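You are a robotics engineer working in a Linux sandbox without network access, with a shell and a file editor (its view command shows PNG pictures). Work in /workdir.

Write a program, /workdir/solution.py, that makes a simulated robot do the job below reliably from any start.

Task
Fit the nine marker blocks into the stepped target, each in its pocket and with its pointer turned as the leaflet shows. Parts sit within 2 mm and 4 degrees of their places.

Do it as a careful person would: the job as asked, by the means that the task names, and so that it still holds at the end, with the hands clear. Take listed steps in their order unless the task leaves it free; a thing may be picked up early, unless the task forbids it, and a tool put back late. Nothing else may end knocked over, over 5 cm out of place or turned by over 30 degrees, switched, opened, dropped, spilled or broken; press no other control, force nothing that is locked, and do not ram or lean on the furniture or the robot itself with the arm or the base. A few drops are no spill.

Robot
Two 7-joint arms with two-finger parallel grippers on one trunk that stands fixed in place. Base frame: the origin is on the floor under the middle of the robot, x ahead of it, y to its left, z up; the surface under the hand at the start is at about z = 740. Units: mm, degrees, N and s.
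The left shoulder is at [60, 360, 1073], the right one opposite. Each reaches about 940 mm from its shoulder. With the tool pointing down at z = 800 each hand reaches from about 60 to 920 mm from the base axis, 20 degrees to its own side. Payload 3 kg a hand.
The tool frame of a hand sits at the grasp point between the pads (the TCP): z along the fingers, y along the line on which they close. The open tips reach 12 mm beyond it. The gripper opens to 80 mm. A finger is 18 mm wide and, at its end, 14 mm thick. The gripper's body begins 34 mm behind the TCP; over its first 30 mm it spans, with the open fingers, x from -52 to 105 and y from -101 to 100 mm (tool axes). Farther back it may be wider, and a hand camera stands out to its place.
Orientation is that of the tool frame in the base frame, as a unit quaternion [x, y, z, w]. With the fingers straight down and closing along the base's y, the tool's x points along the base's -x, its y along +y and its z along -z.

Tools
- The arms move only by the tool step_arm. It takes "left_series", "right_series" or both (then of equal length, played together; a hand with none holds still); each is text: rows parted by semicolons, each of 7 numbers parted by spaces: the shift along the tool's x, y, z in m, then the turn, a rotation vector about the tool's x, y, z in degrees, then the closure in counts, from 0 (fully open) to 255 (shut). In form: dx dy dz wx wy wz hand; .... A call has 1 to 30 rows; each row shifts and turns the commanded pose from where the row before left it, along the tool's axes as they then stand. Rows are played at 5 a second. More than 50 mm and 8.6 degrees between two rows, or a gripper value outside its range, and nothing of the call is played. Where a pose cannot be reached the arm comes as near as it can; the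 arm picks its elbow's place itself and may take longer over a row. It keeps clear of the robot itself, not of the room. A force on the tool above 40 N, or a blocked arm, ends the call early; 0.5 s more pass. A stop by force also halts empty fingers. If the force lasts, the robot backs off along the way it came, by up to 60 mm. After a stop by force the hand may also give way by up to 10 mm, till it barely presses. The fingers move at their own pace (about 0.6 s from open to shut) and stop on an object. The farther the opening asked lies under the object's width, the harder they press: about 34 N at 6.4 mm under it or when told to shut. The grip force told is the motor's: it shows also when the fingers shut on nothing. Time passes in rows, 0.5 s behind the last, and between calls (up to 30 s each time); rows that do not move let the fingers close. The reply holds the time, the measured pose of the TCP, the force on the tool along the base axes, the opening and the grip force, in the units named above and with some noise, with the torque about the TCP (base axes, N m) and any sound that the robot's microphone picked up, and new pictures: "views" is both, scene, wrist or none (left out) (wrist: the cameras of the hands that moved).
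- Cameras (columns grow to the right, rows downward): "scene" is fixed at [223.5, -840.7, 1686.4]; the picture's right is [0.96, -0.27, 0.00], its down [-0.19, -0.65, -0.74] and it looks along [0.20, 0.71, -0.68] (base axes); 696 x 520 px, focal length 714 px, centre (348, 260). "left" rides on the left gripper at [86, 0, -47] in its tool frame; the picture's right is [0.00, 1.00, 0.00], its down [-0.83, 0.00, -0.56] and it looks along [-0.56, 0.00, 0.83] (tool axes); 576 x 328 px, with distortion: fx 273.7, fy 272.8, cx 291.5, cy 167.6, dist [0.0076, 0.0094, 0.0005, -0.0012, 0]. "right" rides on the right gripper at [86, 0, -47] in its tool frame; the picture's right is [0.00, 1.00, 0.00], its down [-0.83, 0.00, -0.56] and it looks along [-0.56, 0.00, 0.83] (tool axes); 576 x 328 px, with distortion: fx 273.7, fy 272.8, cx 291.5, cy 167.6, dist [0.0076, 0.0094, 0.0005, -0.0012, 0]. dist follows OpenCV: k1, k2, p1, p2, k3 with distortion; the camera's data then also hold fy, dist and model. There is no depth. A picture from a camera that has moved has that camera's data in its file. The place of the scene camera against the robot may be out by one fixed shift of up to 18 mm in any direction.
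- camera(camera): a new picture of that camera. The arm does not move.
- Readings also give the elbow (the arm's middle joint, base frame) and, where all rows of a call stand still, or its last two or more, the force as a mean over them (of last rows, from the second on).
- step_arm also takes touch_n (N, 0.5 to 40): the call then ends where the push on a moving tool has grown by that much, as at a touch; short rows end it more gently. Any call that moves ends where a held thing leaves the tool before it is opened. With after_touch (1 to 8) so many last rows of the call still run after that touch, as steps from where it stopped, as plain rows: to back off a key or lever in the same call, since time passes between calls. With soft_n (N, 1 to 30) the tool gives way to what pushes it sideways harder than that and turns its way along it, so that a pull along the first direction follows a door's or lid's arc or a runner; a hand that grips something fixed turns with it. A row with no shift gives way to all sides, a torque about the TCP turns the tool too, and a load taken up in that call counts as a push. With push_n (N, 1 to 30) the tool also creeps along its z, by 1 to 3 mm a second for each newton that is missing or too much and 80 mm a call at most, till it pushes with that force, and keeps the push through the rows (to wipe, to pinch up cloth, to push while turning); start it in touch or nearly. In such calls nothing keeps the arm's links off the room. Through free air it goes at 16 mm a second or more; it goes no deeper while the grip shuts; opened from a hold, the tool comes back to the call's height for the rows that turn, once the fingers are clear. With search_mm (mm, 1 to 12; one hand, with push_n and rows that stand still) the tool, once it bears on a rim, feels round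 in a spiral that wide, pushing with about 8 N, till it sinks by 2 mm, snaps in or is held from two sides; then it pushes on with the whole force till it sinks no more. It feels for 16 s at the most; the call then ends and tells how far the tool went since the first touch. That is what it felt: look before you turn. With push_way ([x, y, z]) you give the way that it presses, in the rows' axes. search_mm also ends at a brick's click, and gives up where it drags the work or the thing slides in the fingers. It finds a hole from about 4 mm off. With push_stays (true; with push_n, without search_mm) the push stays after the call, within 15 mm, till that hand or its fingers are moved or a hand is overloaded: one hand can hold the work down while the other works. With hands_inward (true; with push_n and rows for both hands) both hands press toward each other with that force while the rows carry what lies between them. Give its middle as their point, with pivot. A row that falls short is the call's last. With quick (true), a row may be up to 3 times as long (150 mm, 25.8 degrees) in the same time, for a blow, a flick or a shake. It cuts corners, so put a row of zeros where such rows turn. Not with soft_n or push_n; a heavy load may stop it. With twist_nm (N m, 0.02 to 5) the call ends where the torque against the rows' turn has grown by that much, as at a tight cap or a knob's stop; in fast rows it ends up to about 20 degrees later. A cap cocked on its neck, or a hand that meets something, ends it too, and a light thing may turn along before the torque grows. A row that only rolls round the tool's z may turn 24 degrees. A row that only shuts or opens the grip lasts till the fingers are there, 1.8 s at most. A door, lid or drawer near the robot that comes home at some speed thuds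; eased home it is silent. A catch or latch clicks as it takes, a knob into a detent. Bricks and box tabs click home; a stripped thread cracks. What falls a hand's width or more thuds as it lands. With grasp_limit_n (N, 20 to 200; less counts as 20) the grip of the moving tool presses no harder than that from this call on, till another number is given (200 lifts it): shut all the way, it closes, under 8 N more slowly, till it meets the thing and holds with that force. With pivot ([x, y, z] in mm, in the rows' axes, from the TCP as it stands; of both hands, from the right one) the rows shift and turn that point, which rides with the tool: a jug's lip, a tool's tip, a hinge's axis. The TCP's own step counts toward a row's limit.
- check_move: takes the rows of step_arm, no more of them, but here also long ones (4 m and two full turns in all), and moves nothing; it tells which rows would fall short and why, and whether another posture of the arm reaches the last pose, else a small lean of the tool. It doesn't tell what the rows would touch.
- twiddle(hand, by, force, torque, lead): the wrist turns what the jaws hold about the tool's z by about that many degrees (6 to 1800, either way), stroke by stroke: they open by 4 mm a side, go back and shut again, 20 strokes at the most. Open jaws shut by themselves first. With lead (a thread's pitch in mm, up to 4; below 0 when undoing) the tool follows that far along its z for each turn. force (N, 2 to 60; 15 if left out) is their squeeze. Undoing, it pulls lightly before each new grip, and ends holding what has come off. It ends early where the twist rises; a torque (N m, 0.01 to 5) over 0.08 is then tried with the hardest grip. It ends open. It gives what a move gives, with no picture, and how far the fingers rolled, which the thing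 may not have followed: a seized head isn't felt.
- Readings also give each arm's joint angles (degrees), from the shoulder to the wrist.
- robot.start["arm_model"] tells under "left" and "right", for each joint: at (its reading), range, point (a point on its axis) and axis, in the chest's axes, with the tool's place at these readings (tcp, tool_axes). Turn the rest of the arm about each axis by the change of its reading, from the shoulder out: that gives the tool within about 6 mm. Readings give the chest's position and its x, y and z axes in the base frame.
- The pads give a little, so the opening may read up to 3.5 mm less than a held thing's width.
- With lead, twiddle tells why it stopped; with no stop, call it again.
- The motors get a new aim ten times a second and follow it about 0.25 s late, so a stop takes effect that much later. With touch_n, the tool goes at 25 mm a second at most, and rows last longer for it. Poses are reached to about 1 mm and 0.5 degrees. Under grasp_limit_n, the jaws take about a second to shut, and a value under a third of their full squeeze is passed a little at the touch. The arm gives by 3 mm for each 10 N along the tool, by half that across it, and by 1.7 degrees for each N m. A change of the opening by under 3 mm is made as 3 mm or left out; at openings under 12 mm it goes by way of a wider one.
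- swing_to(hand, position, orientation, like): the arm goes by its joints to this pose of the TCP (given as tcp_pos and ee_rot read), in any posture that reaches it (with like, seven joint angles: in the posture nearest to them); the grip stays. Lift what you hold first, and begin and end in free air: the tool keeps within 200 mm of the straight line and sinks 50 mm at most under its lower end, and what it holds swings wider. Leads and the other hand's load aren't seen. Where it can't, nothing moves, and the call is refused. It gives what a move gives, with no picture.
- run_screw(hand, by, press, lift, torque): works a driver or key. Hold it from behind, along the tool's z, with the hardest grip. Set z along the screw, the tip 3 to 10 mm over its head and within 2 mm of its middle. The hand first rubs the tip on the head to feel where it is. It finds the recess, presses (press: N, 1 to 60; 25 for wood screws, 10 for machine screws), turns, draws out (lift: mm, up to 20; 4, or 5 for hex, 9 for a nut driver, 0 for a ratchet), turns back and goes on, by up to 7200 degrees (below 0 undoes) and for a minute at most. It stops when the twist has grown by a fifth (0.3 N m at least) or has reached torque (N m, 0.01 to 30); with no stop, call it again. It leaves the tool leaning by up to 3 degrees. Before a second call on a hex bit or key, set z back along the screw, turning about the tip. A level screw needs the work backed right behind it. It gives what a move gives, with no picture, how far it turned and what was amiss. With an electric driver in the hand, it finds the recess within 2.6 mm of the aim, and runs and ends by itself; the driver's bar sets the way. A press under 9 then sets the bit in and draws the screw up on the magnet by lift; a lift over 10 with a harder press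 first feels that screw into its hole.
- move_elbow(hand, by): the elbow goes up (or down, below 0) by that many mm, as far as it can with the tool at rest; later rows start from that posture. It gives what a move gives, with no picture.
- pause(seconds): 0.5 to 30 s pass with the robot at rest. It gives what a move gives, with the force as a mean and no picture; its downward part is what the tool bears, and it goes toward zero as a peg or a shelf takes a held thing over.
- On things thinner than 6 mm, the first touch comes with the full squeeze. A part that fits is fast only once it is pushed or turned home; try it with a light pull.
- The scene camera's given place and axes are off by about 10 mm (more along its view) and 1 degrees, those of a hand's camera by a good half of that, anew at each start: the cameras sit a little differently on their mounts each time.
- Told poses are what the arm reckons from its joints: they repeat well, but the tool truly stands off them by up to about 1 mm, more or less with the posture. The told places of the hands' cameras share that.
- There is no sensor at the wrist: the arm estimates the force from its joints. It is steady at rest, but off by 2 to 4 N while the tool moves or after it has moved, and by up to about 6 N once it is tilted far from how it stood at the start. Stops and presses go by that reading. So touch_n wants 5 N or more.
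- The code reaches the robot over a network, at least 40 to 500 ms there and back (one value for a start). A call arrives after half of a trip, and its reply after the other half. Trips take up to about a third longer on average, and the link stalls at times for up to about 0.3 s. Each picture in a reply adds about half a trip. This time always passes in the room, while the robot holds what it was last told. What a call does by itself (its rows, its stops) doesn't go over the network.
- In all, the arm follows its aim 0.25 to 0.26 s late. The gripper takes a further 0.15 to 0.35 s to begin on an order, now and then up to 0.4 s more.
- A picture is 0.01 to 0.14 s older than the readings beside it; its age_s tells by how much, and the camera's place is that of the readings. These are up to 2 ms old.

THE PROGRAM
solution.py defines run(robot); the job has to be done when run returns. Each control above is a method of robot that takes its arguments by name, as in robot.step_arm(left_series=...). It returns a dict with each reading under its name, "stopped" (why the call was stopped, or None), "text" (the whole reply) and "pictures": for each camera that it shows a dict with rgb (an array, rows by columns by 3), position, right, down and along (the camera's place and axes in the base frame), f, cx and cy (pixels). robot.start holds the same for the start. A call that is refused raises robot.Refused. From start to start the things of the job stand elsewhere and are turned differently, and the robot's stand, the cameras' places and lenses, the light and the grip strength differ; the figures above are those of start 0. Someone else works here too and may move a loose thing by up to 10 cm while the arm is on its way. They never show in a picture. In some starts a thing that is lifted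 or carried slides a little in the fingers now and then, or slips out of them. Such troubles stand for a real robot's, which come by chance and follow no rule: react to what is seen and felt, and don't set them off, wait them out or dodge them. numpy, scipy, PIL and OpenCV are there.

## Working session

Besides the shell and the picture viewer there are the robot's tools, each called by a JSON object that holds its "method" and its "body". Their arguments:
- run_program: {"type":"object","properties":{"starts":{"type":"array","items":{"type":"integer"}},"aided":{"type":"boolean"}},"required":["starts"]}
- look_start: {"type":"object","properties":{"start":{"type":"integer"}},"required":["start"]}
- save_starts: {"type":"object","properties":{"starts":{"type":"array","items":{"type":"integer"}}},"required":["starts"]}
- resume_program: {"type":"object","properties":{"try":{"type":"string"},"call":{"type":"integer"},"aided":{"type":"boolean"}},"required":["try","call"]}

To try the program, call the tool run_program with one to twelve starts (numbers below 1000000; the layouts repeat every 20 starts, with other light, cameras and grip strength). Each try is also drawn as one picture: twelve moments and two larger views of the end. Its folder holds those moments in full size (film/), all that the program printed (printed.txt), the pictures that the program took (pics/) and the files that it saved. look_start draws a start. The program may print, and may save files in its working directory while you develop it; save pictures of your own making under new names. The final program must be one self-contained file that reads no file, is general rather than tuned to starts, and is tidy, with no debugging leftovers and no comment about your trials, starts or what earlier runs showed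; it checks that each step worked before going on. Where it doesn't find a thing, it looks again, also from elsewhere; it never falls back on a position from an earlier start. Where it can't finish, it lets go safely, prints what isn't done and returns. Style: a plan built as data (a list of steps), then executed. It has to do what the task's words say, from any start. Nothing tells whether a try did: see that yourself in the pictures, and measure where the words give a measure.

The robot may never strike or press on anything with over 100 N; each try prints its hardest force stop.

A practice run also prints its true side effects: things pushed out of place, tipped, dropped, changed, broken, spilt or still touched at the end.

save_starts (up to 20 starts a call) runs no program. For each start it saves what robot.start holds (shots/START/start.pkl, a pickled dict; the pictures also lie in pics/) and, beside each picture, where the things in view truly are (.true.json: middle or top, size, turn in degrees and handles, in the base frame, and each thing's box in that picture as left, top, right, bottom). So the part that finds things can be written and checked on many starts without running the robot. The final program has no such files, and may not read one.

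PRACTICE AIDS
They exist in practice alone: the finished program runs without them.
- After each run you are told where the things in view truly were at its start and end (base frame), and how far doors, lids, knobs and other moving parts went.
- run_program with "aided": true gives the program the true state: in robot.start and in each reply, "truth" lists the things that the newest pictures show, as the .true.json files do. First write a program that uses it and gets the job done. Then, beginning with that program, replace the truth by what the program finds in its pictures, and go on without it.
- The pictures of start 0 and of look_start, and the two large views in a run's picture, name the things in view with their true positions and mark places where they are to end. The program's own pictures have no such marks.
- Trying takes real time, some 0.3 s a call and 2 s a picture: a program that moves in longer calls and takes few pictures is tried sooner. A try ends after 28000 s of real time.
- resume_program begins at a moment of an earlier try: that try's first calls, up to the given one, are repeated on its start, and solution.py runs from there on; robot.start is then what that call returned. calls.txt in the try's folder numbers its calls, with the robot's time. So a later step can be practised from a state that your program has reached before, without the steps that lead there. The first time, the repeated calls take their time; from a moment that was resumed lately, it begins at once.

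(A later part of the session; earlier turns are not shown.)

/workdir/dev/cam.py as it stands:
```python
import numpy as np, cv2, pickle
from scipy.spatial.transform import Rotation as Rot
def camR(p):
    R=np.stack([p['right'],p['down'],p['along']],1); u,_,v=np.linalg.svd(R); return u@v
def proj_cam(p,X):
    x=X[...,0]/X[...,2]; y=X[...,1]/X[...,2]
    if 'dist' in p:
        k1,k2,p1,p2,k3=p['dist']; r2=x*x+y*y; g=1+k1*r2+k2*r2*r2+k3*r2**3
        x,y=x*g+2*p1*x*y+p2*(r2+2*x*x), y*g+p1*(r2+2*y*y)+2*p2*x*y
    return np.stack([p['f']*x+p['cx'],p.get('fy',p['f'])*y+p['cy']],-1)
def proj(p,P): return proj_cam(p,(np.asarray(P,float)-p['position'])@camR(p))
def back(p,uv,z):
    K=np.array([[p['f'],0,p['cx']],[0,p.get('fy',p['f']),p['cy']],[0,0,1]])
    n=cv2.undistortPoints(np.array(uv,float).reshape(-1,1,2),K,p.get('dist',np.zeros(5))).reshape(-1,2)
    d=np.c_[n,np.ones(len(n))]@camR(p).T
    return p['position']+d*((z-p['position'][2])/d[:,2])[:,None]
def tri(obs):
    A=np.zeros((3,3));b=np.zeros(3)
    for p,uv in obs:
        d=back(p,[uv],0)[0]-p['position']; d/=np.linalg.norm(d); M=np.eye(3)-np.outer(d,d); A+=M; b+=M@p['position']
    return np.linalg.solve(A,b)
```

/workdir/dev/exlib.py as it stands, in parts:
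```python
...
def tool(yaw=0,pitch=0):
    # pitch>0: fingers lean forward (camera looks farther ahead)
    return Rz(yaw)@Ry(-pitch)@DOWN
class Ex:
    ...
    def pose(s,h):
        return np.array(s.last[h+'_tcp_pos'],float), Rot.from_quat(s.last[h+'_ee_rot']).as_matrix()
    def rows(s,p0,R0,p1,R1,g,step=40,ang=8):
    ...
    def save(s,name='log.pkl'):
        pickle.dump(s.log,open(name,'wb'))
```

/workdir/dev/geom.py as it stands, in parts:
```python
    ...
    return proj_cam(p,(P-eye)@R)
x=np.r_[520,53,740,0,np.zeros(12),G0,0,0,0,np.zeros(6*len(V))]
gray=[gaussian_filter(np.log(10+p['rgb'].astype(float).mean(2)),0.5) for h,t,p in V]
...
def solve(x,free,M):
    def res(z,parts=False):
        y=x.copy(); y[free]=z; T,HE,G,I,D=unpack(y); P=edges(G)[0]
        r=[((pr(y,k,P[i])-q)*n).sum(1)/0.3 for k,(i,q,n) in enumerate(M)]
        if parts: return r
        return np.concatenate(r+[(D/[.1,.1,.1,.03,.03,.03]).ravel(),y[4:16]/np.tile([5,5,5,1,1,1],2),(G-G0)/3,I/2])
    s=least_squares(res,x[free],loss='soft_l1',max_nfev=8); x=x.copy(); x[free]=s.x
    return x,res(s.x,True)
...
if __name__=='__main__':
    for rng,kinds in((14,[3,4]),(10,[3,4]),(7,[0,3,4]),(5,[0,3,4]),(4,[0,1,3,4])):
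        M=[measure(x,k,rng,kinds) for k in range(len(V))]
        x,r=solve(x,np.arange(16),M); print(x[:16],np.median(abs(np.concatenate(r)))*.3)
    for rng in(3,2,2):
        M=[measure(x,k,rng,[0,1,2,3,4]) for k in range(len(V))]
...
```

View /workdir/view/a.png

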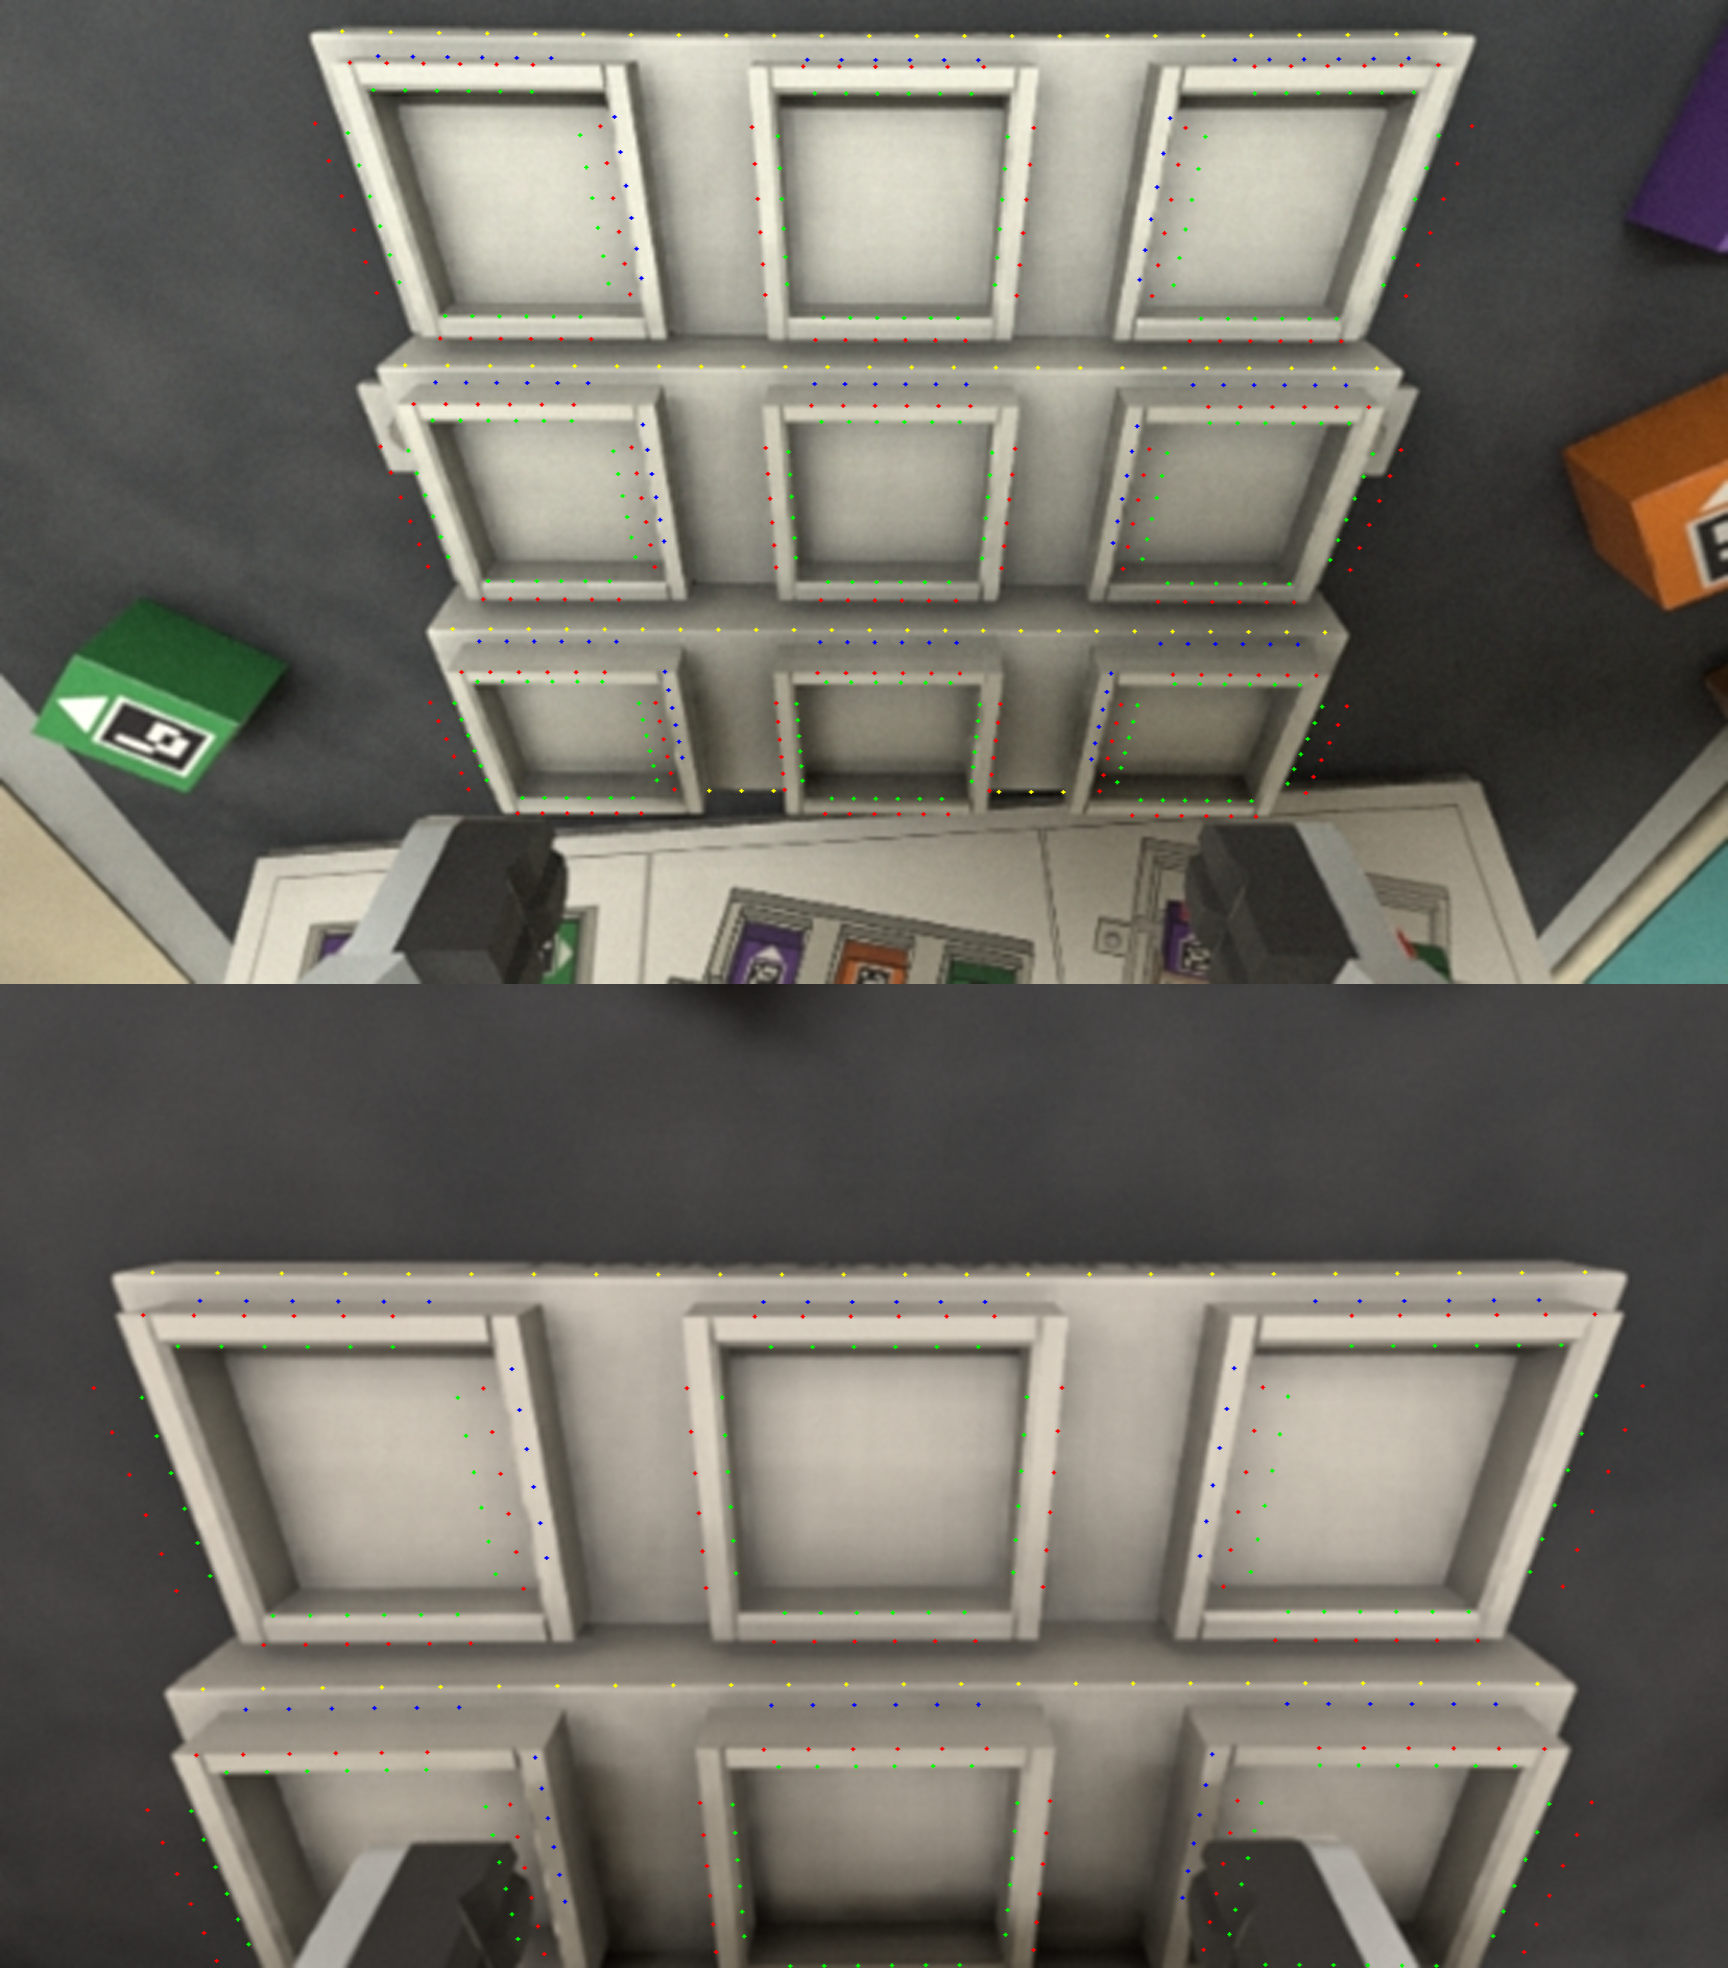

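```bash
cd /workdir; sed -i 's/^G0=.*/G0=np.array([55,70,98,12,15.5,9,24.2,20.5,1.4,27.5])/; s/x=np.r_\[520,53,740,0,np.zeros(12)/x=np.r_[514.4,54.6,740,0,0,-7,-3,0,0,0,0,-8,4,0,0,0/; s/((14,\[3,4\]),(10,\[3,4\]),(7,\[0,3,4\]),(5/((7,[0,1,3,4]),(5,[0,1,3,4]),(5/; s/for rng in(3,2,2)/for rng in(3,3,2,2,2)/; s/max_nfev=8/max_nfev=15/' dev/geom.py; time python3 dev/geom.py
```

```text
[514.22  54.48 739.95   0.39   0.09  -5.66  -4.66  -0.02   0.04  -0.75  -0.96  -6.39   2.52   0.4    0.69  -0.3 ] 0.9457248794308586
[514.07  54.49 739.82   0.42   0.05  -5.76  -5.07  -0.02   0.08  -0.78  -0.91  -6.53   2.33   0.41   0.73  -0.3 ] 0.9317177029036227
[513.89  54.53 739.73   0.45   0.09  -6.03  -4.51  -0.07   0.07  -0.82  -0.94  -6.85   2.99   0.34   0.75  -0.34] 0.9528138129191016
[514.05  54.47 739.8    0.45   0.1   -5.81  -4.99  -0.03   0.07  -0.81  -0.94  -6.59   2.52   0.4    0.75  -0.31] 0.9031018995695574
[514.04  54.66 739.1    0.09   0.44  -6.93  -6.85  -0.34   0.01  -0.46  -0.39  -7.74   0.78   0.06   0.59   0.02] 0.49528136647845006
{'px': 55.77, 'py': 70.09, 'W': 97.3, 'h1': 12.0, 'dh': 16.14, 'rim': 9.45, 'a': 24.72, 'c': 20.45, 'ch': 1.36, 'xs': 28.28} [0. 0. 0.]
[513.96  54.77 739.08   0.04   0.45  -7.22  -6.91  -0.4    0.03  -0.41  -0.15  -7.96   0.53   0.02   0.51   0.05] 0.4870911250905588
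{'px': 55.85, 'py': 70.07, 'W': 96.64, 'h1': 12.0, 'dh': 16.19, 'rim': 9.32, 'a': 24.74, 'c': 20.45, 'ch': 1.39, 'xs': 28.42} [0. 0. 0.]
[513.93  55.08 738.87   0.01   0.61  -7.45  -6.72  -0.16   0.07  -0.39   0.84  -8.34   0.79   0.18   0.27   0.06] 0.20006945585071326
{'px': 56.01, 'py': 70.15, 'W': 96.2, 'h1': 12.0, 'dh': 16.06, 'rim': 9.17, 'a': 24.76, 'c': 20.49, 'ch': 1.36, 'xs': 28.46} [-0.12 -0.04 -0.98]
[513.95  55.15 738.97   0.01   0.52  -7.35  -6.61  -0.09   0.09  -0.39   0.91  -8.26   0.88   0.24   0.22   0.06] 0.1993618981295148
{'px': 56.02, 'py': 70.13, 'W': 95.79, 'h1': 12.0, 'dh': 16.0, 'rim': 9.13, 'a': 24.75, 'c': 20.48, 'ch': 1.36, 'xs': 28.45} [-0.19 -0.25 -1.17]
[513.92  55.14 738.95   0.02   0.47  -7.37  -6.68  -0.1    0.1   -0.4    0.87  -8.27   0.83   0.23   0.22   0.06] 0.19849019258157455
{'px': 56.0, 'py': 70.1, 'W': 95.43, 'h1': 12.0, 'dh': 15.99, 'rim': 9.13, 'a': 24.74, 'c': 20.47, 'ch': 1.36, 'xs': 28.44} [-0.1  -0.31 -1.13]
[[ 0.08 -0.07 -0.17  0.01  0.03  0.01]
 [ 0.19  0.14  0.03  0.    0.02  0.02]
 [ 0.13 -0.05  0.26 -0.02  0.04  0.  ]
 [-0.07  1.51  0.88  0.05 -0.01  0.01]
 [-0.21  2.07  0.95 -0.03 -0.08  0.  ]
 [-1.1  -0.05 -0.4   0.15 -0.01 -0.02]
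 [-2.03 -0.41 -0.06  0.09 -0.01 -0.05]
 [ 0.08 -0.21  0.35 -0.12  0.    0.01]
 [-0.06  0.04 -0.1  -0.   -0.01  0.  ]
 [ 0.1   0.05 -0.11 -0.01  0.06  0.01]
 [ 0.03 -0.04 -0.05 -0.01 -0.02 -0.03]
 [ 0.05  0.07 -0.08 -0.06  0.04  0.01]
 [-0.16  0.04 -0.11  0.03 -0.01 -0.01]
 [-0.04 -0.21  0.22 -0.01 -0.01  0.02]
 [ 0.01 -0.22 -0.5   0.09  0.    0.06]
 [ 0.43 -0.39 -0.12  0.01 -0.03  0.04]
 [ 0.16  0.46  0.27  0.15  0.01 -0.08]
 [ 0.21  0.39  0.27 -0.01  0.08 -0.04]
 [-0.07  0.05  0.14 -0.09  0.   -0.  ]
 [-0.21  0.01  0.16 -0.01 -0.    0.  ]
 [-0.04 -0.07 -0.04  0.01  0.02 -0.01]
 [-0.02 -0.02 -0.33 -0.01 -0.13 -0.01]]
real	0m34.678s
user	0m44.424s
sys	0m0.326s
```

```bash
cd /workdir; cat dev/exlib.py > solution.py; cat >> solution.py <<'EOF'
def run(robot):
    e=Ex(robot)
    def both(c,pitch,tag):
        R=tool(0,pitch); rows={}
        for h,sg in (('left',1),('right',-1)):
            p0,R0=e.pose(h); p1=np.array([c[0],c[1]*sg,c[2]])-R@np.array([86,0,-47])
            rows[h]=e.rows(p0,R0,p1,R,0)
        n=max(map(len,rows.values()))+1
        e.last=robot.step_arm(**{h+'_series':';'.join(r+['0 0 0 0 0 0 0']*(n-len(r))) for h,r in rows.items()},views='wrist')
        print(tag,e.last['stopped'],e.last['left_tcp_pos'],e.last['right_tcp_pos'])
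        e.log.append((tag,e.last))
    both((380,170,1170),-18,'near')
    both((560,170,1170),-20,'far')
    print(robot.check_move(left_series='-0.3 0 0.3 0 0 0 0; 0 0 0 0 0 -150 0'))
    e.save()
EOF
```

```text
(no output)
```

{"method": "run_program", "body": {"starts": [0,1,2,3,4,5,6,7,8,9], "aided": true}}

```text
start 0: the program ran to its end; ended at 4 s after 3 calls; force stops 0; side effects: none; picture: runs/005_start0/film.png
truly, at the start (base frame, mm): marker block middle [598.0, -151.0, 752.0], turned 137.0 degrees; marker block middle [524.0, 250.0, 752.0], turned 127.0 degrees; marker block middle [444.0, 227.0, 752.0], turned 1.0 degrees; marker block middle [367.0, 32.0, 752.0], turned -115.0 degrees; marker block middle [359.0, 120.0, 752.0], turned 139.0 degrees; marker block middle [596.0, 325.0, 752.0], turned -135.0 degrees; marker block middle [411.0, -182.0, 752.0], turned -3.0 degrees; marker block middle [319.0, 196.0, 752.0], turned -42.0 degrees; marker block middle [294.0, 47.0, 752.0], turned -126.0 degrees; leaflet middle [762.0, 52.0, 873.0], turned -84.0 degrees; pocket camera middle [535.0, 397.0, 754.0], turned -86.0 degrees; marker tin middle [444.0, 397.0, 752.0], turned -95.0 degrees; green plug middle [449.0, -324.0, 747.0], turned -90.0 degrees; green plug middle [449.0, -376.0, 747.0], turned -90.0 degrees; wiring chart middle [768.0, -560.0, 873.0], turned -90.0 degrees; brown mailer right lid wing middle [542.0, 559.0, 741.0], turned to 0.0 degrees (shut 90.0, open 0.0)
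truly, at the end (base frame, mm): marker block middle [598.0, -151.0, 752.0], turned 137.0 degrees; marker block middle [524.0, 250.0, 752.0], turned 127.0 degrees; marker block middle [444.0, 227.0, 752.0], turned 1.0 degrees; marker block middle [367.0, 32.0, 752.0], turned -115.0 degrees; marker block middle [359.0, 120.0, 752.0], turned 139.0 degrees; marker block middle [596.0, 325.0, 752.0], turned -135.0 degrees; marker block middle [411.0, -182.0, 752.0], turned -3.0 degrees; marker block middle [319.0, 196.0, 752.0], turned -42.0 degrees; marker block middle [294.0, 47.0, 752.0], turned -126.0 degrees; leaflet middle [762.0, 52.0, 873.0], turned -84.0 degrees; green plug middle [449.0, -324.0, 747.0], turned -90.0 degrees; pocket camera middle [535.0, 397.0, 754.0], turned -86.0 degrees; green plug middle [449.0, -376.0, 747.0], turned -90.0 degrees
truly, parts that move: brown mailer right lid wing turns from 90 (shut) to 0 (open) degrees: 0 at the start, 0 to 0 on the way, 0 at the end
near None [447.1, 169.7, 1098.8] [446.7, -170.2, 1099.7]
far None [624.5, 168.8, 1095.3] [625.3, -170.1, 1094.4]
{'stopped': None, 'text': 'left hand would fall short: row 1, 2 (row 1: the arm is stretched; short by 89.0 mm and 0.0 degrees; no clear posture reaches the last pose from here)', 'left hand would fall short': 'row 1, 2 (row 1: the arm is stretched; short by 89.0 mm and 0.0 degrees; no clear posture reaches the last pose from here)', 'truth': [{'name': 'marker block', 'centre': [598.0, -151.0, 752.0], 'size': [40.0, 40.0, 24.0], 'yaw': 137.0, 'tilt': 0, 'foot_top_z': [740.0, 764.0]}, {'name': 'marker block', 'centre': [524.0, 250.0, 752.0], 'size': [40.0, 40.0, 24.0], 'yaw': 127.0, 'tilt': 0, 'foot_top_z': [740.0, 764.0]}, {'name': 'marker block', 'centre': [444.0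, 227.0, 752.0], 'size': [40.0, 40.0, 24.0], 'yaw': 1.0, 'tilt': 0, 'foot_top_z': [740.0, 764.0]}, {'name': 'marker block', 'centre': [367.0, 32.0, 752.0], 'size': [40.0, 40.0, 24.0], 'yaw': -115.0, 'tilt': 0, 'foot_top_z': [740.0, 764.0]}, {'name': 'marker block', 'centre': [359.0, 120.0, 752.0], 'size': [40.0, 40.0, 24.0], 'yaw': 139.0, 'tilt': 0, 'foot_top_z': [740.0, 764.0]}, {'name': 'marker block', 'centre': [596.0, 325.0, 752.0], 'size': [40.0, 40.0, 24.0], 'yaw': -135.0, 'tilt': 4, 'foot_top_z': [738.0, 765.0]}, {'name': 'marker block', 'centre': [411.0, -182.0, 752.0], 'size': [40.0, 40.0, 24.0], 'yaw': -3.0, 'tilt': 0, 'foot_top_z': [740.0, 764.0]}, {'name': 'marker block', 'centre': [319.0, 196.0, 752.0], 'size': [40.0, 40.0, 24.0], 'yaw': -42.0, 'tilt': 0, 'foot_top_z': [740.0, 764.0]}, {'name': 'marker block', 'centre': [294.0, 47.0, 752.0], 'size': [40.0, 40.0, 24.0], 'yaw': -126.0, 'tilt': 0, 'foot_top_z': [740.0, 764.0]}, {'name': 'leaflet', 'centre': [762.0, 52.0, 873.0], 'size': [420.0, 193.0, 265.0], 'yaw': -84.0, 'tilt': 0, 'foot_top_z': [740.0, 1005.0]}, {'name': 'green plug', 'centre': [449.0, -324.0, 747.0], 'size': [17.0, 15.0, 56.0], 'yaw': -90.0, 'tilt': 90, 'foot_top_z': [740.0, 755.0]}, {'name': 'pocket camera', 'centre': [535.0, 397.0, 754.0], 'size': [36.0, 54.0, 28.0], 'yaw': -86.0, 'tilt': 0, 'foot_top_z': [740.0, 768.0]}, {'name': 'green plug', 'centre': [449.0, -376.0, 747.0], 'size': [17.0, 15.0, 56.0], 'yaw': -90.0, 'tilt': 90, 'foot_top_z': [740.0, 755.0]}], 'pictures': {}}

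start 1: the program ran to its end; ended at 5 s after 3 calls; force stops 0; side effects: none; picture: runs/005_start1/film.png
truly, at the start (base frame, mm): marker block middle [554.0, -101.0, 752.0], turned 124.0 degrees; marker block middle [600.0, 276.0, 752.0], turned -120.0 degrees; marker block middle [465.0, -143.0, 752.0], turned -116.0 degrees; marker block middle [779.0, -152.0, 752.0], turned -5.0 degrees; marker block middle [447.0, -38.0, 752.0], turned 124.0 degrees; marker block middle [417.0, 302.0, 752.0], turned -62.0 degrees; marker block middle [335.0, 123.0, 752.0], turned -52.0 degrees; marker block middle [423.0, 135.0, 752.0], turned 68.0 degrees; marker block middle [411.0, 65.0, 752.0], turned 88.0 degrees; green plug middle [499.0, -274.0, 747.0], turned -90.0 degrees; green plug middle [499.0, -326.0, 747.0], turned -90.0 degrees; pocket camera middle [585.0, 447.0, 754.0], turned -86.0 degrees; leaflet middle [820.0, 117.0, 873.0], turned -79.0 degrees; marker tin middle [494.0, 447.0, 752.0], turned -95.0 degrees; green lead middle [399.0, -300.0, 743.0]; wiring chart middle [818.0, -510.0, 873.0], turned -90.0 degrees
truly, at the end (base frame, mm): marker block middle [554.0, -101.0, 752.0], turned 124.0 degrees; marker block middle [600.0, 276.0, 752.0], turned -120.0 degrees; marker block middle [465.0, -143.0, 752.0], turned -116.0 degrees; marker block middle [779.0, -152.0, 752.0], turned -5.0 degrees; marker block middle [447.0, -38.0, 752.0], turned 124.0 degrees; marker block middle [417.0, 302.0, 752.0], turned -62.0 degrees; marker block middle [423.0, 135.0, 752.0], turned 68.0 degrees; marker block middle [411.0, 65.0, 752.0], turned 88.0 degrees; leaflet middle [820.0, 117.0, 873.0], turned -79.0 degrees; green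 plug middle [499.0, -274.0, 747.0], turned -90.0 degrees; green plug middle [499.0, -326.0, 747.0], turned -90.0 degrees; red plug middle [497.0, -379.0, 747.0], turned -90.0 degrees; green lead middle [399.0, -300.0, 743.0]; pocket camera middle [585.0, 447.0, 754.0], turned -86.0 degrees
and would fall short: row 1, 2 (row 1: the arm is stretched; short by 87.0 mm and 0.0 degrees; no clear posture reaches the last pose from here)', 'left hand would fall short': 'row 1, 2 (row 1: the arm is stretched; short by 87.0 mm and 0.0 degrees; no clear posture reaches the last pose from here)', 'truth': [{'name': 'marker block', 'centre': [554.0, -101.0, 752.0], 'size': [40.0, 40.0, 24.0], 'yaw': 124.0, 'tilt': 0, 'foot_top_z': [740.0, 764.0]}, {'name': 'marker block', 'centre': [600.0, 276.0, 752.0], 'size': [40.0, 40.0, 24.0], 'yaw': -120.0, 'tilt': 0, 'foot_top_z': [740.0, 764.0]}, {'name': 'marker block', 'centre': [465.0, -143.0, 752.0], 'size': [40.0, 40.0, 24.0], 'yaw': -116.0, 'tilt': 0, 'foot_top_z': [740.0, 764.0]}, {'name': 'marker block', 'centre': [779.0, -152.0, 752.0], 'size': [40.0, 40.0, 24.0], 'yaw': -5.0, 'tilt': 0, 'foot_top_z': [740.0, 764.0]}, {'name': 'marker block', 'centre': [447.0, -38.0, 752.0], 'size': [40.0, 40.0, 24.0], 'yaw': 124.0, 'tilt': 0, 'foot_top_z': [740.0, 764.0]}, {'name': 'marker block', 'centre': [417.0, 302.0, 752.0], 'size': [40.0, 40.0, 24.0], 'yaw': -62.0, 'tilt': 0, 'foot_top_z': [740.0, 764.0]}, {'name': 'marker block', 'centre': [335.0, 123.0, 752.0], 'size': [40.0, 40.0, 24.0], 'yaw': -52.0, 'tilt': 0, 'foot_top_z': [740.0, 764.0]}, {'name': 'marker block', 'centre': [423.0, 135.0, 752.0], 'size': [40.0, 40.0, 24.0], 'yaw': 68.0, 'tilt': 0, 'foot_top_z': [740.0, 764.0]}, {'name': 'marker block', 'centre': [411.0, 65.0, 752.0],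 'size': [40.0, 40.0, 24.0], 'yaw': 88.0, 'tilt': 0, 'foot_top_z': [740.0, 764.0]}, {'name': 'leaflet', 'centre': [820.0, 117.0, 873.0], 'size': [420.0, 193.0, 265.0], 'yaw': -79.0, 'tilt': 0, 'foot_top_z': [740.0, 1005.0]}, {'name': 'green plug', 'centre': [499.0, -274.0, 747.0], 'size': [17.0, 15.0, 56.0], 'yaw': -90.0, 'tilt': 90, 'foot_top_z': [740.0, 755.0]}, {'name': 'green plug', 'centre': [499.0, -326.0, 747.0], 'size': [17.0, 15.0, 56.0], 'yaw': -90.0, 'tilt': 90, 'foot_top_z': [740.0, 755.0]}, {'name': 'red plug', 'centre': [497.0, -379.0, 747.0], 'size': [15.0, 15.0, 52.0], 'yaw': -90.0, 'tilt': 90, 'foot_top_z': [740.0, 755.0]}, {'name': 'green lead', 'centre': [399.0, -300.0, 743.0], 'corners': [[349.0, -275.0, 742.0], [349.0, -325.0, 742.0], [473.0, -326.0, 747.0], [473.0, -274.0, 747.0]], 'top_z': 747.0}, {'name': 'pocket camera', 'centre': [585.0, 447.0, 754.0], 'size': [36.0, 54.0, 28.0], 'yaw': -86.0, 'tilt': 0, 'foot_top_z': [740.0, 768.0]}], 'pictures': {}}

start 2: the program ran to its end; ended at 3 s after 3 calls; force stops 0; side effects: none; picture: runs/005_start2/film.png
truly, at the start (base frame, mm): marker block middle [828.0, -239.0, 752.0], turned -120.0 degrees; marker block middle [467.0, 98.0, 752.0], turned 76.0 degrees; marker block middle [408.0, 3.0, 752.0], turned -90.0 degrees; marker block middle [628.0, -171.0, 752.0], turned -97.0 degrees; marker block middle [489.0, 219.0, 752.0], turned -59.0 degrees; marker block middle [566.0, 238.0, 752.0], turned -5.0 degrees; marker block middle [479.0, -95.0, 752.0], turned -123.0 degrees; marker block middle [389.0, 167.0, 752.0], turned -113.0 degrees; marker block middle [516.0, -244.0, 752.0], turned -142.0 degrees; marker tin middle [544.0, 347.0, 752.0], turned -95.0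 degrees; pocket camera middle [635.0, 346.0, 754.0], turned -86.0 degrees; green plug middle [549.0, -374.0, 747.0], turned -90.0 degrees; green lead middle [449.0, -400.0, 743.0]; brown mailer right inner wall middle [488.0, 437.0, 741.0], turned to 0.0 degrees (shut 90.0, open 0.0); green plug middle [549.0, -426.0, 747.0], turned -90.0 degrees; brown mailer right wall top middle [488.0, 465.0, 741.0], turned to -0.0 degrees (shut 90.0, open 0.0)
truly, at the end (base frame, mm): marker block middle [828.0, -239.0, 752.0], turned -120.0 degrees; marker block middle [467.0, 98.0, 752.0], turned 76.0 degrees; marker block middle [408.0, 3.0, 752.0], turned -90.0 degrees; marker block middle [628.0, -171.0, 752.0], turned -97.0 degrees; marker block middle [489.0, 219.0, 752.0], turned -59.0 degrees; marker block middle [566.0, 238.0, 752.0], turned -5.0 degrees; marker block middle [479.0, -95.0, 752.0], turned -123.0 degrees; marker block middle [516.0, -244.0, 752.0], turned -142.0 degrees; leaflet middle [852.0, 38.0, 873.0], turned -92.0 degrees; pocket camera middle [635.0, 346.0, 754.0], turned -86.0 degrees; marker tin middle [544.0, 347.0, 752.0], turned -95.0 degrees; green plug middle [549.0, -374.0, 747.0], turned -90.0 degrees; green plug middle [549.0, -426.0, 747.0], turned -90.0 degrees
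truly, parts that move: brown mailer right inner wall turns from 90 (shut) to 0 (open) degrees: 0 at the start, 0 to 0 on the way, 0 at the end; brown mailer right wall top turns from 90 (shut) to 0 (open) degrees: -0 at the start, -0 to -0 on the way, -0 at the end
near None [447.4, 169.7, 1098.9] [447.3, -170.3, 1098.8]
far None [624.5, 171.5, 1095.2] [624.4, -169.2, 1096.7]
{'stopped': None, 'text': 'left hand would fall short: row 1, 2 (row 1: the arm is stretched; short by 84.0 mm and 0.0 degrees; no clear posture reaches the last pose from here)', 'left hand would fall short': 'row 1, 2 (row 1: the arm is stretched; short by 84.0 mm and 0.0 degrees; no clear posture reaches the last pose from here)', 'truth': [{'name': 'marker block', 'centre': [828.0, -239.0, 752.0], 'size': [40.0, 40.0, 24.0], 'yaw': -120.0, 'tilt': 0, 'foot_top_z': [740.0, 764.0]}, {'name': 'marker block', 'centre': [467.0, 98.0, 752.0], 'size': [40.0, 40.0, 24.0], 'yaw': 76.0, 'tilt': 0, 'foot_top_z': [740.0, 764.0]}, {'name': 'marker block', 'centre': [408.0, 3.0, 752.0], 'size': [40.0, 40.0, 24.0], 'yaw': -90.0, 'tilt': 0, 'foot_top_z': [740.0, 764.0]}, {'name': 'marker block', 'centre': [628.0, -171.0, 752.0], 'size': [40.0, 40.0, 24.0], 'yaw': -97.0, 'tilt': 0, 'foot_top_z': [740.0, 764.0]}, {'name': 'marker block', 'centre': [489.0, 219.0, 752.0], 'size': [40.0, 40.0, 24.0], 'yaw': -59.0, 'tilt': 0, 'foot_top_z': [740.0, 764.0]}, {'name': 'marker block', 'centre': [566.0, 238.0, 752.0], 'size': [40.0, 40.0, 24.0], 'yaw': -5.0, 'tilt': 0, 'foot_top_z': [740.0, 764.0]}, {'name': 'marker block', 'centre': [479.0, -95.0, 752.0], 'size': [40.0, 40.0, 24.0], 'yaw': -123.0, 'tilt': 0, 'foot_top_z': [740.0, 764.0]}, {'name': 'marker block', 'centre': [389.0, 167.0, 752.0], 'size': [40.0, 40.0, 24.0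], 'yaw': -113.0, 'tilt': 0, 'foot_top_z': [740.0, 764.0]}, {'name': 'marker block', 'centre': [516.0, -244.0, 752.0], 'size': [40.0, 40.0, 24.0], 'yaw': -142.0, 'tilt': 0, 'foot_top_z': [740.0, 764.0]}, {'name': 'leaflet', 'centre': [852.0, 38.0, 873.0], 'size': [420.0, 193.0, 265.0], 'yaw': -92.0, 'tilt': 0, 'foot_top_z': [740.0, 1005.0]}, {'name': 'pocket camera', 'centre': [635.0, 346.0, 754.0], 'size': [36.0, 54.0, 28.0], 'yaw': -86.0, 'tilt': 0, 'foot_top_z': [740.0, 768.0]}, {'name': 'marker tin', 'centre': [544.0, 347.0, 752.0], 'size': [46.0, 46.0, 24.0], 'yaw': -95.0, 'tilt': 0, 'foot_top_z': [740.0, 764.0]}, {'name': 'green plug', 'centre': [549.0, -374.0, 747.0], 'size': [17.0, 15.0, 56.0], 'yaw': -90.0, 'tilt': 90, 'foot_top_z': [740.0, 755.0]}, {'name': 'green plug', 'centre': [549.0, -426.0, 747.0], 'size': [17.0, 15.0, 56.0], 'yaw': -90.0, 'tilt': 90, 'foot_top_z': [740.0, 755.0]}], 'pictures': {}}

start 3: the program ran to its end; ended at 4 s after 3 calls; force stops 0; side effects: none; picture: runs/005_start3/film.png
truly, at the start (base frame, mm): marker block middle [510.0, -241.0, 752.0], turned 163.0 degrees; marker block middle [292.0, 139.0, 752.0], turned -68.0 degrees; marker block middle [579.0, 106.0, 752.0], turned 52.0 degrees; marker block middle [302.0, -210.0, 752.0], turned 12.0 degrees; marker block middle [384.0, -43.0, 752.0], turned 167.0 degrees; marker block middle [605.0, 186.0, 752.0], turned 69.0 degrees; marker block middle [367.0, -127.0, 752.0], turned 65.0 degrees; marker block middle [468.0, 162.0, 752.0], turned -73.0 degrees; marker block middle [517.0, -315.0, 752.0], turned -155.0 degrees; green plug middle [449.0, -424.0, 747.0], turned -90.0 degrees; green plug middle [449.0, -476.0, 747.0], turned -90.0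 degrees; red plug middle [447.0, -529.0, 747.0], turned -90.0 degrees; pocket camera middle [535.0, 296.0, 754.0], turned -86.0 degrees; marker tin middle [444.0, 297.0, 752.0], turned -95.0 degrees; green lead middle [349.0, -450.0, 743.0]; red plug middle [447.0, -581.0, 747.0], turned -90.0 degrees
truly, at the end (base frame, mm): marker block middle [510.0, -241.0, 752.0], turned 163.0 degrees; marker block middle [579.0, 106.0, 752.0], turned 52.0 degrees; marker block middle [302.0, -210.0, 752.0], turned 12.0 degrees; marker block middle [384.0, -43.0, 752.0], turned 167.0 degrees; marker block middle [605.0, 186.0, 752.0], turned 69.0 degrees; marker block middle [367.0, -127.0, 752.0], turned 65.0 degrees; marker block middle [468.0, 162.0, 752.0], turned -73.0 degrees; marker block middle [517.0, -315.0, 752.0], turned -155.0 degrees; leaflet middle [753.0, -90.0, 873.0], turned -84.0 degrees; pocket camera middle [535.0, 296.0, 754.0], turned -86.0 degrees; marker tin middle [444.0, 297.0, 752.0], turned -95.0 degrees
truly, parts that move: brown mailer right inner wall turns from 90 (shut) to 0 (open) degrees: 0 at the start, 0 to 0 on the way, 0 at the end; brown mailer right wall top turns from 90 (shut) to 0 (open) degrees: -0 at the start, -0 to -0 on the way, -0 at the end
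near None [447.6, 170.1, 1098.6] [447.3, -169.8, 1099.1]
far None [624.0, 170.3, 1096.1] [624.7, -170.1, 1096.3]
{'stopped': None, 'text': 'left hand would fall short: row 1, 2 (row 1: the arm is stretched; short by 87.0 mm and 0.0 degrees; no clear posture reaches the last pose from here)', 'left hand would fall short': 'row 1, 2 (row 1: the arm is stretched; short by 87.0 mm and 0.0 degrees; no clear posture reaches the last pose from here)', 'truth': [{'name': 'marker block', 'centre': [510.0, -241.0, 752.0], 'size': [40.0, 40.0, 24.0], 'yaw': 163.0, 'tilt': 0, 'foot_top_z': [740.0, 764.0]}, {'name': 'marker block', 'centre': [292.0, 139.0, 752.0], 'size': [40.0, 40.0, 24.0], 'yaw': -68.0, 'tilt': 0, 'foot_top_z': [740.0, 764.0]}, {'name': 'marker block', 'centre': [579.0, 106.0, 752.0], 'size': [40.0, 40.0, 24.0], 'yaw': 52.0, 'tilt': 0, 'foot_top_z': [740.0, 764.0]}, {'name': 'marker block', 'centre': [302.0, -210.0, 752.0], 'size': [40.0, 40.0, 24.0], 'yaw': 12.0, 'tilt': 0, 'foot_top_z': [740.0, 764.0]}, {'name': 'marker block', 'centre': [384.0, -43.0, 752.0], 'size': [40.0, 40.0, 24.0], 'yaw': 167.0, 'tilt': 0, 'foot_top_z': [740.0, 764.0]}, {'name': 'marker block', 'centre': [605.0, 186.0, 752.0], 'size': [40.0, 40.0, 24.0], 'yaw': 69.0, 'tilt': 0, 'foot_top_z': [740.0, 764.0]}, {'name': 'marker block', 'centre': [367.0, -127.0, 752.0], 'size': [40.0, 40.0, 24.0], 'yaw': 65.0, 'tilt': 0, 'foot_top_z': [740.0, 764.0]}, {'name': 'marker block', 'centre': [468.0, 162.0, 752.0], 'size': [40.0, 40.0, 24.0], 'yaw': -73.0, 'tilt': 0, 'foot_top_z': [740.0, 764.0]}, {'name': 'marker block', 'centre': [517.0, -315.0, 752.0], 'size': [40.0, 40.0, 24.0], 'yaw': -155.0, 'tilt': 0, 'foot_top_z': [740.0, 764.0]}, {'name': 'leaflet', 'centre': [753.0, -90.0, 873.0], 'size': [420.0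, 193.0, 265.0], 'yaw': -84.0, 'tilt': 0, 'foot_top_z': [740.0, 1005.0]}, {'name': 'pocket camera', 'centre': [535.0, 296.0, 754.0], 'size': [36.0, 54.0, 28.0], 'yaw': -86.0, 'tilt': 0, 'foot_top_z': [740.0, 768.0]}, {'name': 'marker tin', 'centre': [444.0, 297.0, 752.0], 'size': [46.0, 46.0, 24.0], 'yaw': -95.0, 'tilt': 0, 'foot_top_z': [740.0, 764.0]}], 'pictures': {}}

start 4: the program ran to its end; ended at 6 s after 3 calls; force stops 0; side effects: none; picture: runs/005_start4/film.png
truly, at the start (base frame, mm): marker block middle [523.0, -148.0, 752.0], turned -159.0 degrees; marker block middle [553.0, 285.0, 752.0], turned -57.0 degrees; marker block middle [482.0, -54.0, 752.0], turned -15.0 degrees; marker block middle [375.0, -154.0, 752.0], turned -122.0 degrees; marker block middle [302.0, 258.0, 752.0], turned 63.0 degrees; marker block middle [355.0, 184.0, 752.0], turned -63.0 degrees; marker block middle [311.0, 94.0, 752.0], turned -112.0 degrees; marker block middle [390.0, 332.0, 752.0], turned -79.0 degrees; marker block middle [575.0, -82.0, 752.0], turned -2.0 degrees; pocket camera middle [535.0, 447.0, 754.0], turned -86.0 degrees; marker tin middle [444.0, 447.0, 752.0], turned -95.0 degrees; leaflet middle [755.0, 122.0, 873.0], turned -91.0 degrees; green plug middle [449.0, -274.0, 747.0], turned -90.0 degrees; green plug middle [449.0, -326.0, 747.0], turned -90.0 degrees; red plug middle [447.0, -379.0, 747.0], turned -90.0 degrees; brown mailer right inner wall middle [388.0, 537.0, 741.0], turned to 0.0 degrees (shut 90.0, open 0.0)
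truly, at the end (base frame, mm): marker block middle [523.0, -148.0, 752.0], turned -159.0 degrees; marker block middle [553.0, 285.0, 752.0], turned -57.0 degrees; marker block middle [482.0, -54.0, 752.0], turned -15.0 degrees; marker block middle [375.0, -154.0, 752.0], turned -122.0 degrees; marker block middle [302.0, 258.0, 752.0], turned 63.0 degrees; marker block middle [355.0, 184.0, 752.0], turned -63.0 degrees; marker block middle [311.0, 94.0, 752.0], turned -112.0 degrees; marker block middle [390.0, 332.0, 752.0], turned -79.0 degrees; marker block middle [575.0, -82.0, 752.0], turned -2.0 degrees; leaflet middle [755.0, 122.0, 873.0], turned -91.0 degrees; green plug middle [449.0, -274.0, 747.0], turned -90.0 degrees; green plug middle [449.0, -326.0, 747.0], turned -90.0 degrees; red plug middle [447.0, -379.0, 747.0], turned -90.0 degrees; pocket camera middle [535.0, 447.0, 754.0], turned -86.0 degrees
truly, parts that move: brown mailer right inner wall turns from 90 (shut) to 0 (open) degrees: 0 at the start, 0 to 0 on the way, 0 at the end
near None [447.4, 170.1, 1099.3] [447.1, -170.0, 1098.6]
far None [624.3, 169.9, 1095.9] [624.5, -171.1, 1096.5]
{'stopped': None, 'text': 'left hand would fall short: row 1, 2 (row 1: the arm is stretched; short by 87.0 mm and 0.0 degrees; no clear posture reaches the last pose from here)', 'left hand would fall short': 'row 1, 2 (row 1: the arm is stretched; short by 87.0 mm and 0.0 degrees; no clear posture reaches the last pose from here)', 'truth': [{'name': 'marker block', 'centre': [523.0, -148.0, 752.0], 'size': [40.0, 40.0, 24.0], 'yaw': -159.0, 'tilt': 0, 'foot_top_z': [740.0, 764.0]}, {'name': 'marker block', 'centre': [553.0, 285.0, 752.0], 'size': [40.0, 40.0, 24.0], 'yaw': -57.0, 'tilt': 0, 'foot_top_z':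 [740.0, 764.0]}, {'name': 'marker block', 'centre': [482.0, -54.0, 752.0], 'size': [40.0, 40.0, 24.0], 'yaw': -15.0, 'tilt': 0, 'foot_top_z': [740.0, 764.0]}, {'name': 'marker block', 'centre': [375.0, -154.0, 752.0], 'size': [40.0, 40.0, 24.0], 'yaw': -122.0, 'tilt': 0, 'foot_top_z': [740.0, 764.0]}, {'name': 'marker block', 'centre': [302.0, 258.0, 752.0], 'size': [40.0, 40.0, 24.0], 'yaw': 63.0, 'tilt': 0, 'foot_top_z': [740.0, 764.0]}, {'name': 'marker block', 'centre': [355.0, 184.0, 752.0], 'size': [40.0, 40.0, 24.0], 'yaw': -63.0, 'tilt': 0, 'foot_top_z': [740.0, 764.0]}, {'name': 'marker block', 'centre': [311.0, 94.0, 752.0], 'size': [40.0, 40.0, 24.0], 'yaw': -112.0, 'tilt': 0, 'foot_top_z': [740.0, 764.0]}, {'name': 'marker block', 'centre': [390.0, 332.0, 752.0], 'size': [40.0, 40.0, 24.0], 'yaw': -79.0, 'tilt': 0, 'foot_top_z': [740.0, 764.0]}, {'name': 'marker block', 'centre': [575.0, -82.0, 752.0], 'size': [40.0, 40.0, 24.0], 'yaw': -2.0, 'tilt': 0, 'foot_top_z': [740.0, 764.0]}, {'name': 'leaflet', 'centre': [755.0, 122.0, 873.0], 'size': [420.0, 193.0, 265.0], 'yaw': -91.0, 'tilt': 0, 'foot_top_z': [740.0, 1005.0]}, {'name': 'green plug', 'centre': [449.0, -274.0, 747.0], 'size': [17.0, 15.0, 56.0], 'yaw': -90.0, 'tilt': 90, 'foot_top_z': [740.0, 755.0]}, {'name': 'green plug', 'centre': [449.0, -326.0, 747.0], 'size': [17.0, 15.0, 56.0], 'yaw': -90.0, 'tilt': 90, 'foot_top_z': [740.0, 755.0]}, {'name': 'red plug', 'centre': [447.0, -379.0, 747.0], 'size': [15.0, 15.0, 52.0], 'yaw': -90.0, 'tilt': 90, 'foot_top_z': [740.0, 755.0]}, {'name': 'pocket camera', 'centre': [535.0, 447.0, 754.0], 'size': [36.0, 54.0, 28.0], 'yaw': -86.0, 'tilt': 0, 'foot_top_z': [740.0, 768.0]}], 'pictures': {}}

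start 5: the program ran to its end; ended at 4 s after 3 calls; force stops 0; side effects: none; picture: runs/005_start5/film.png
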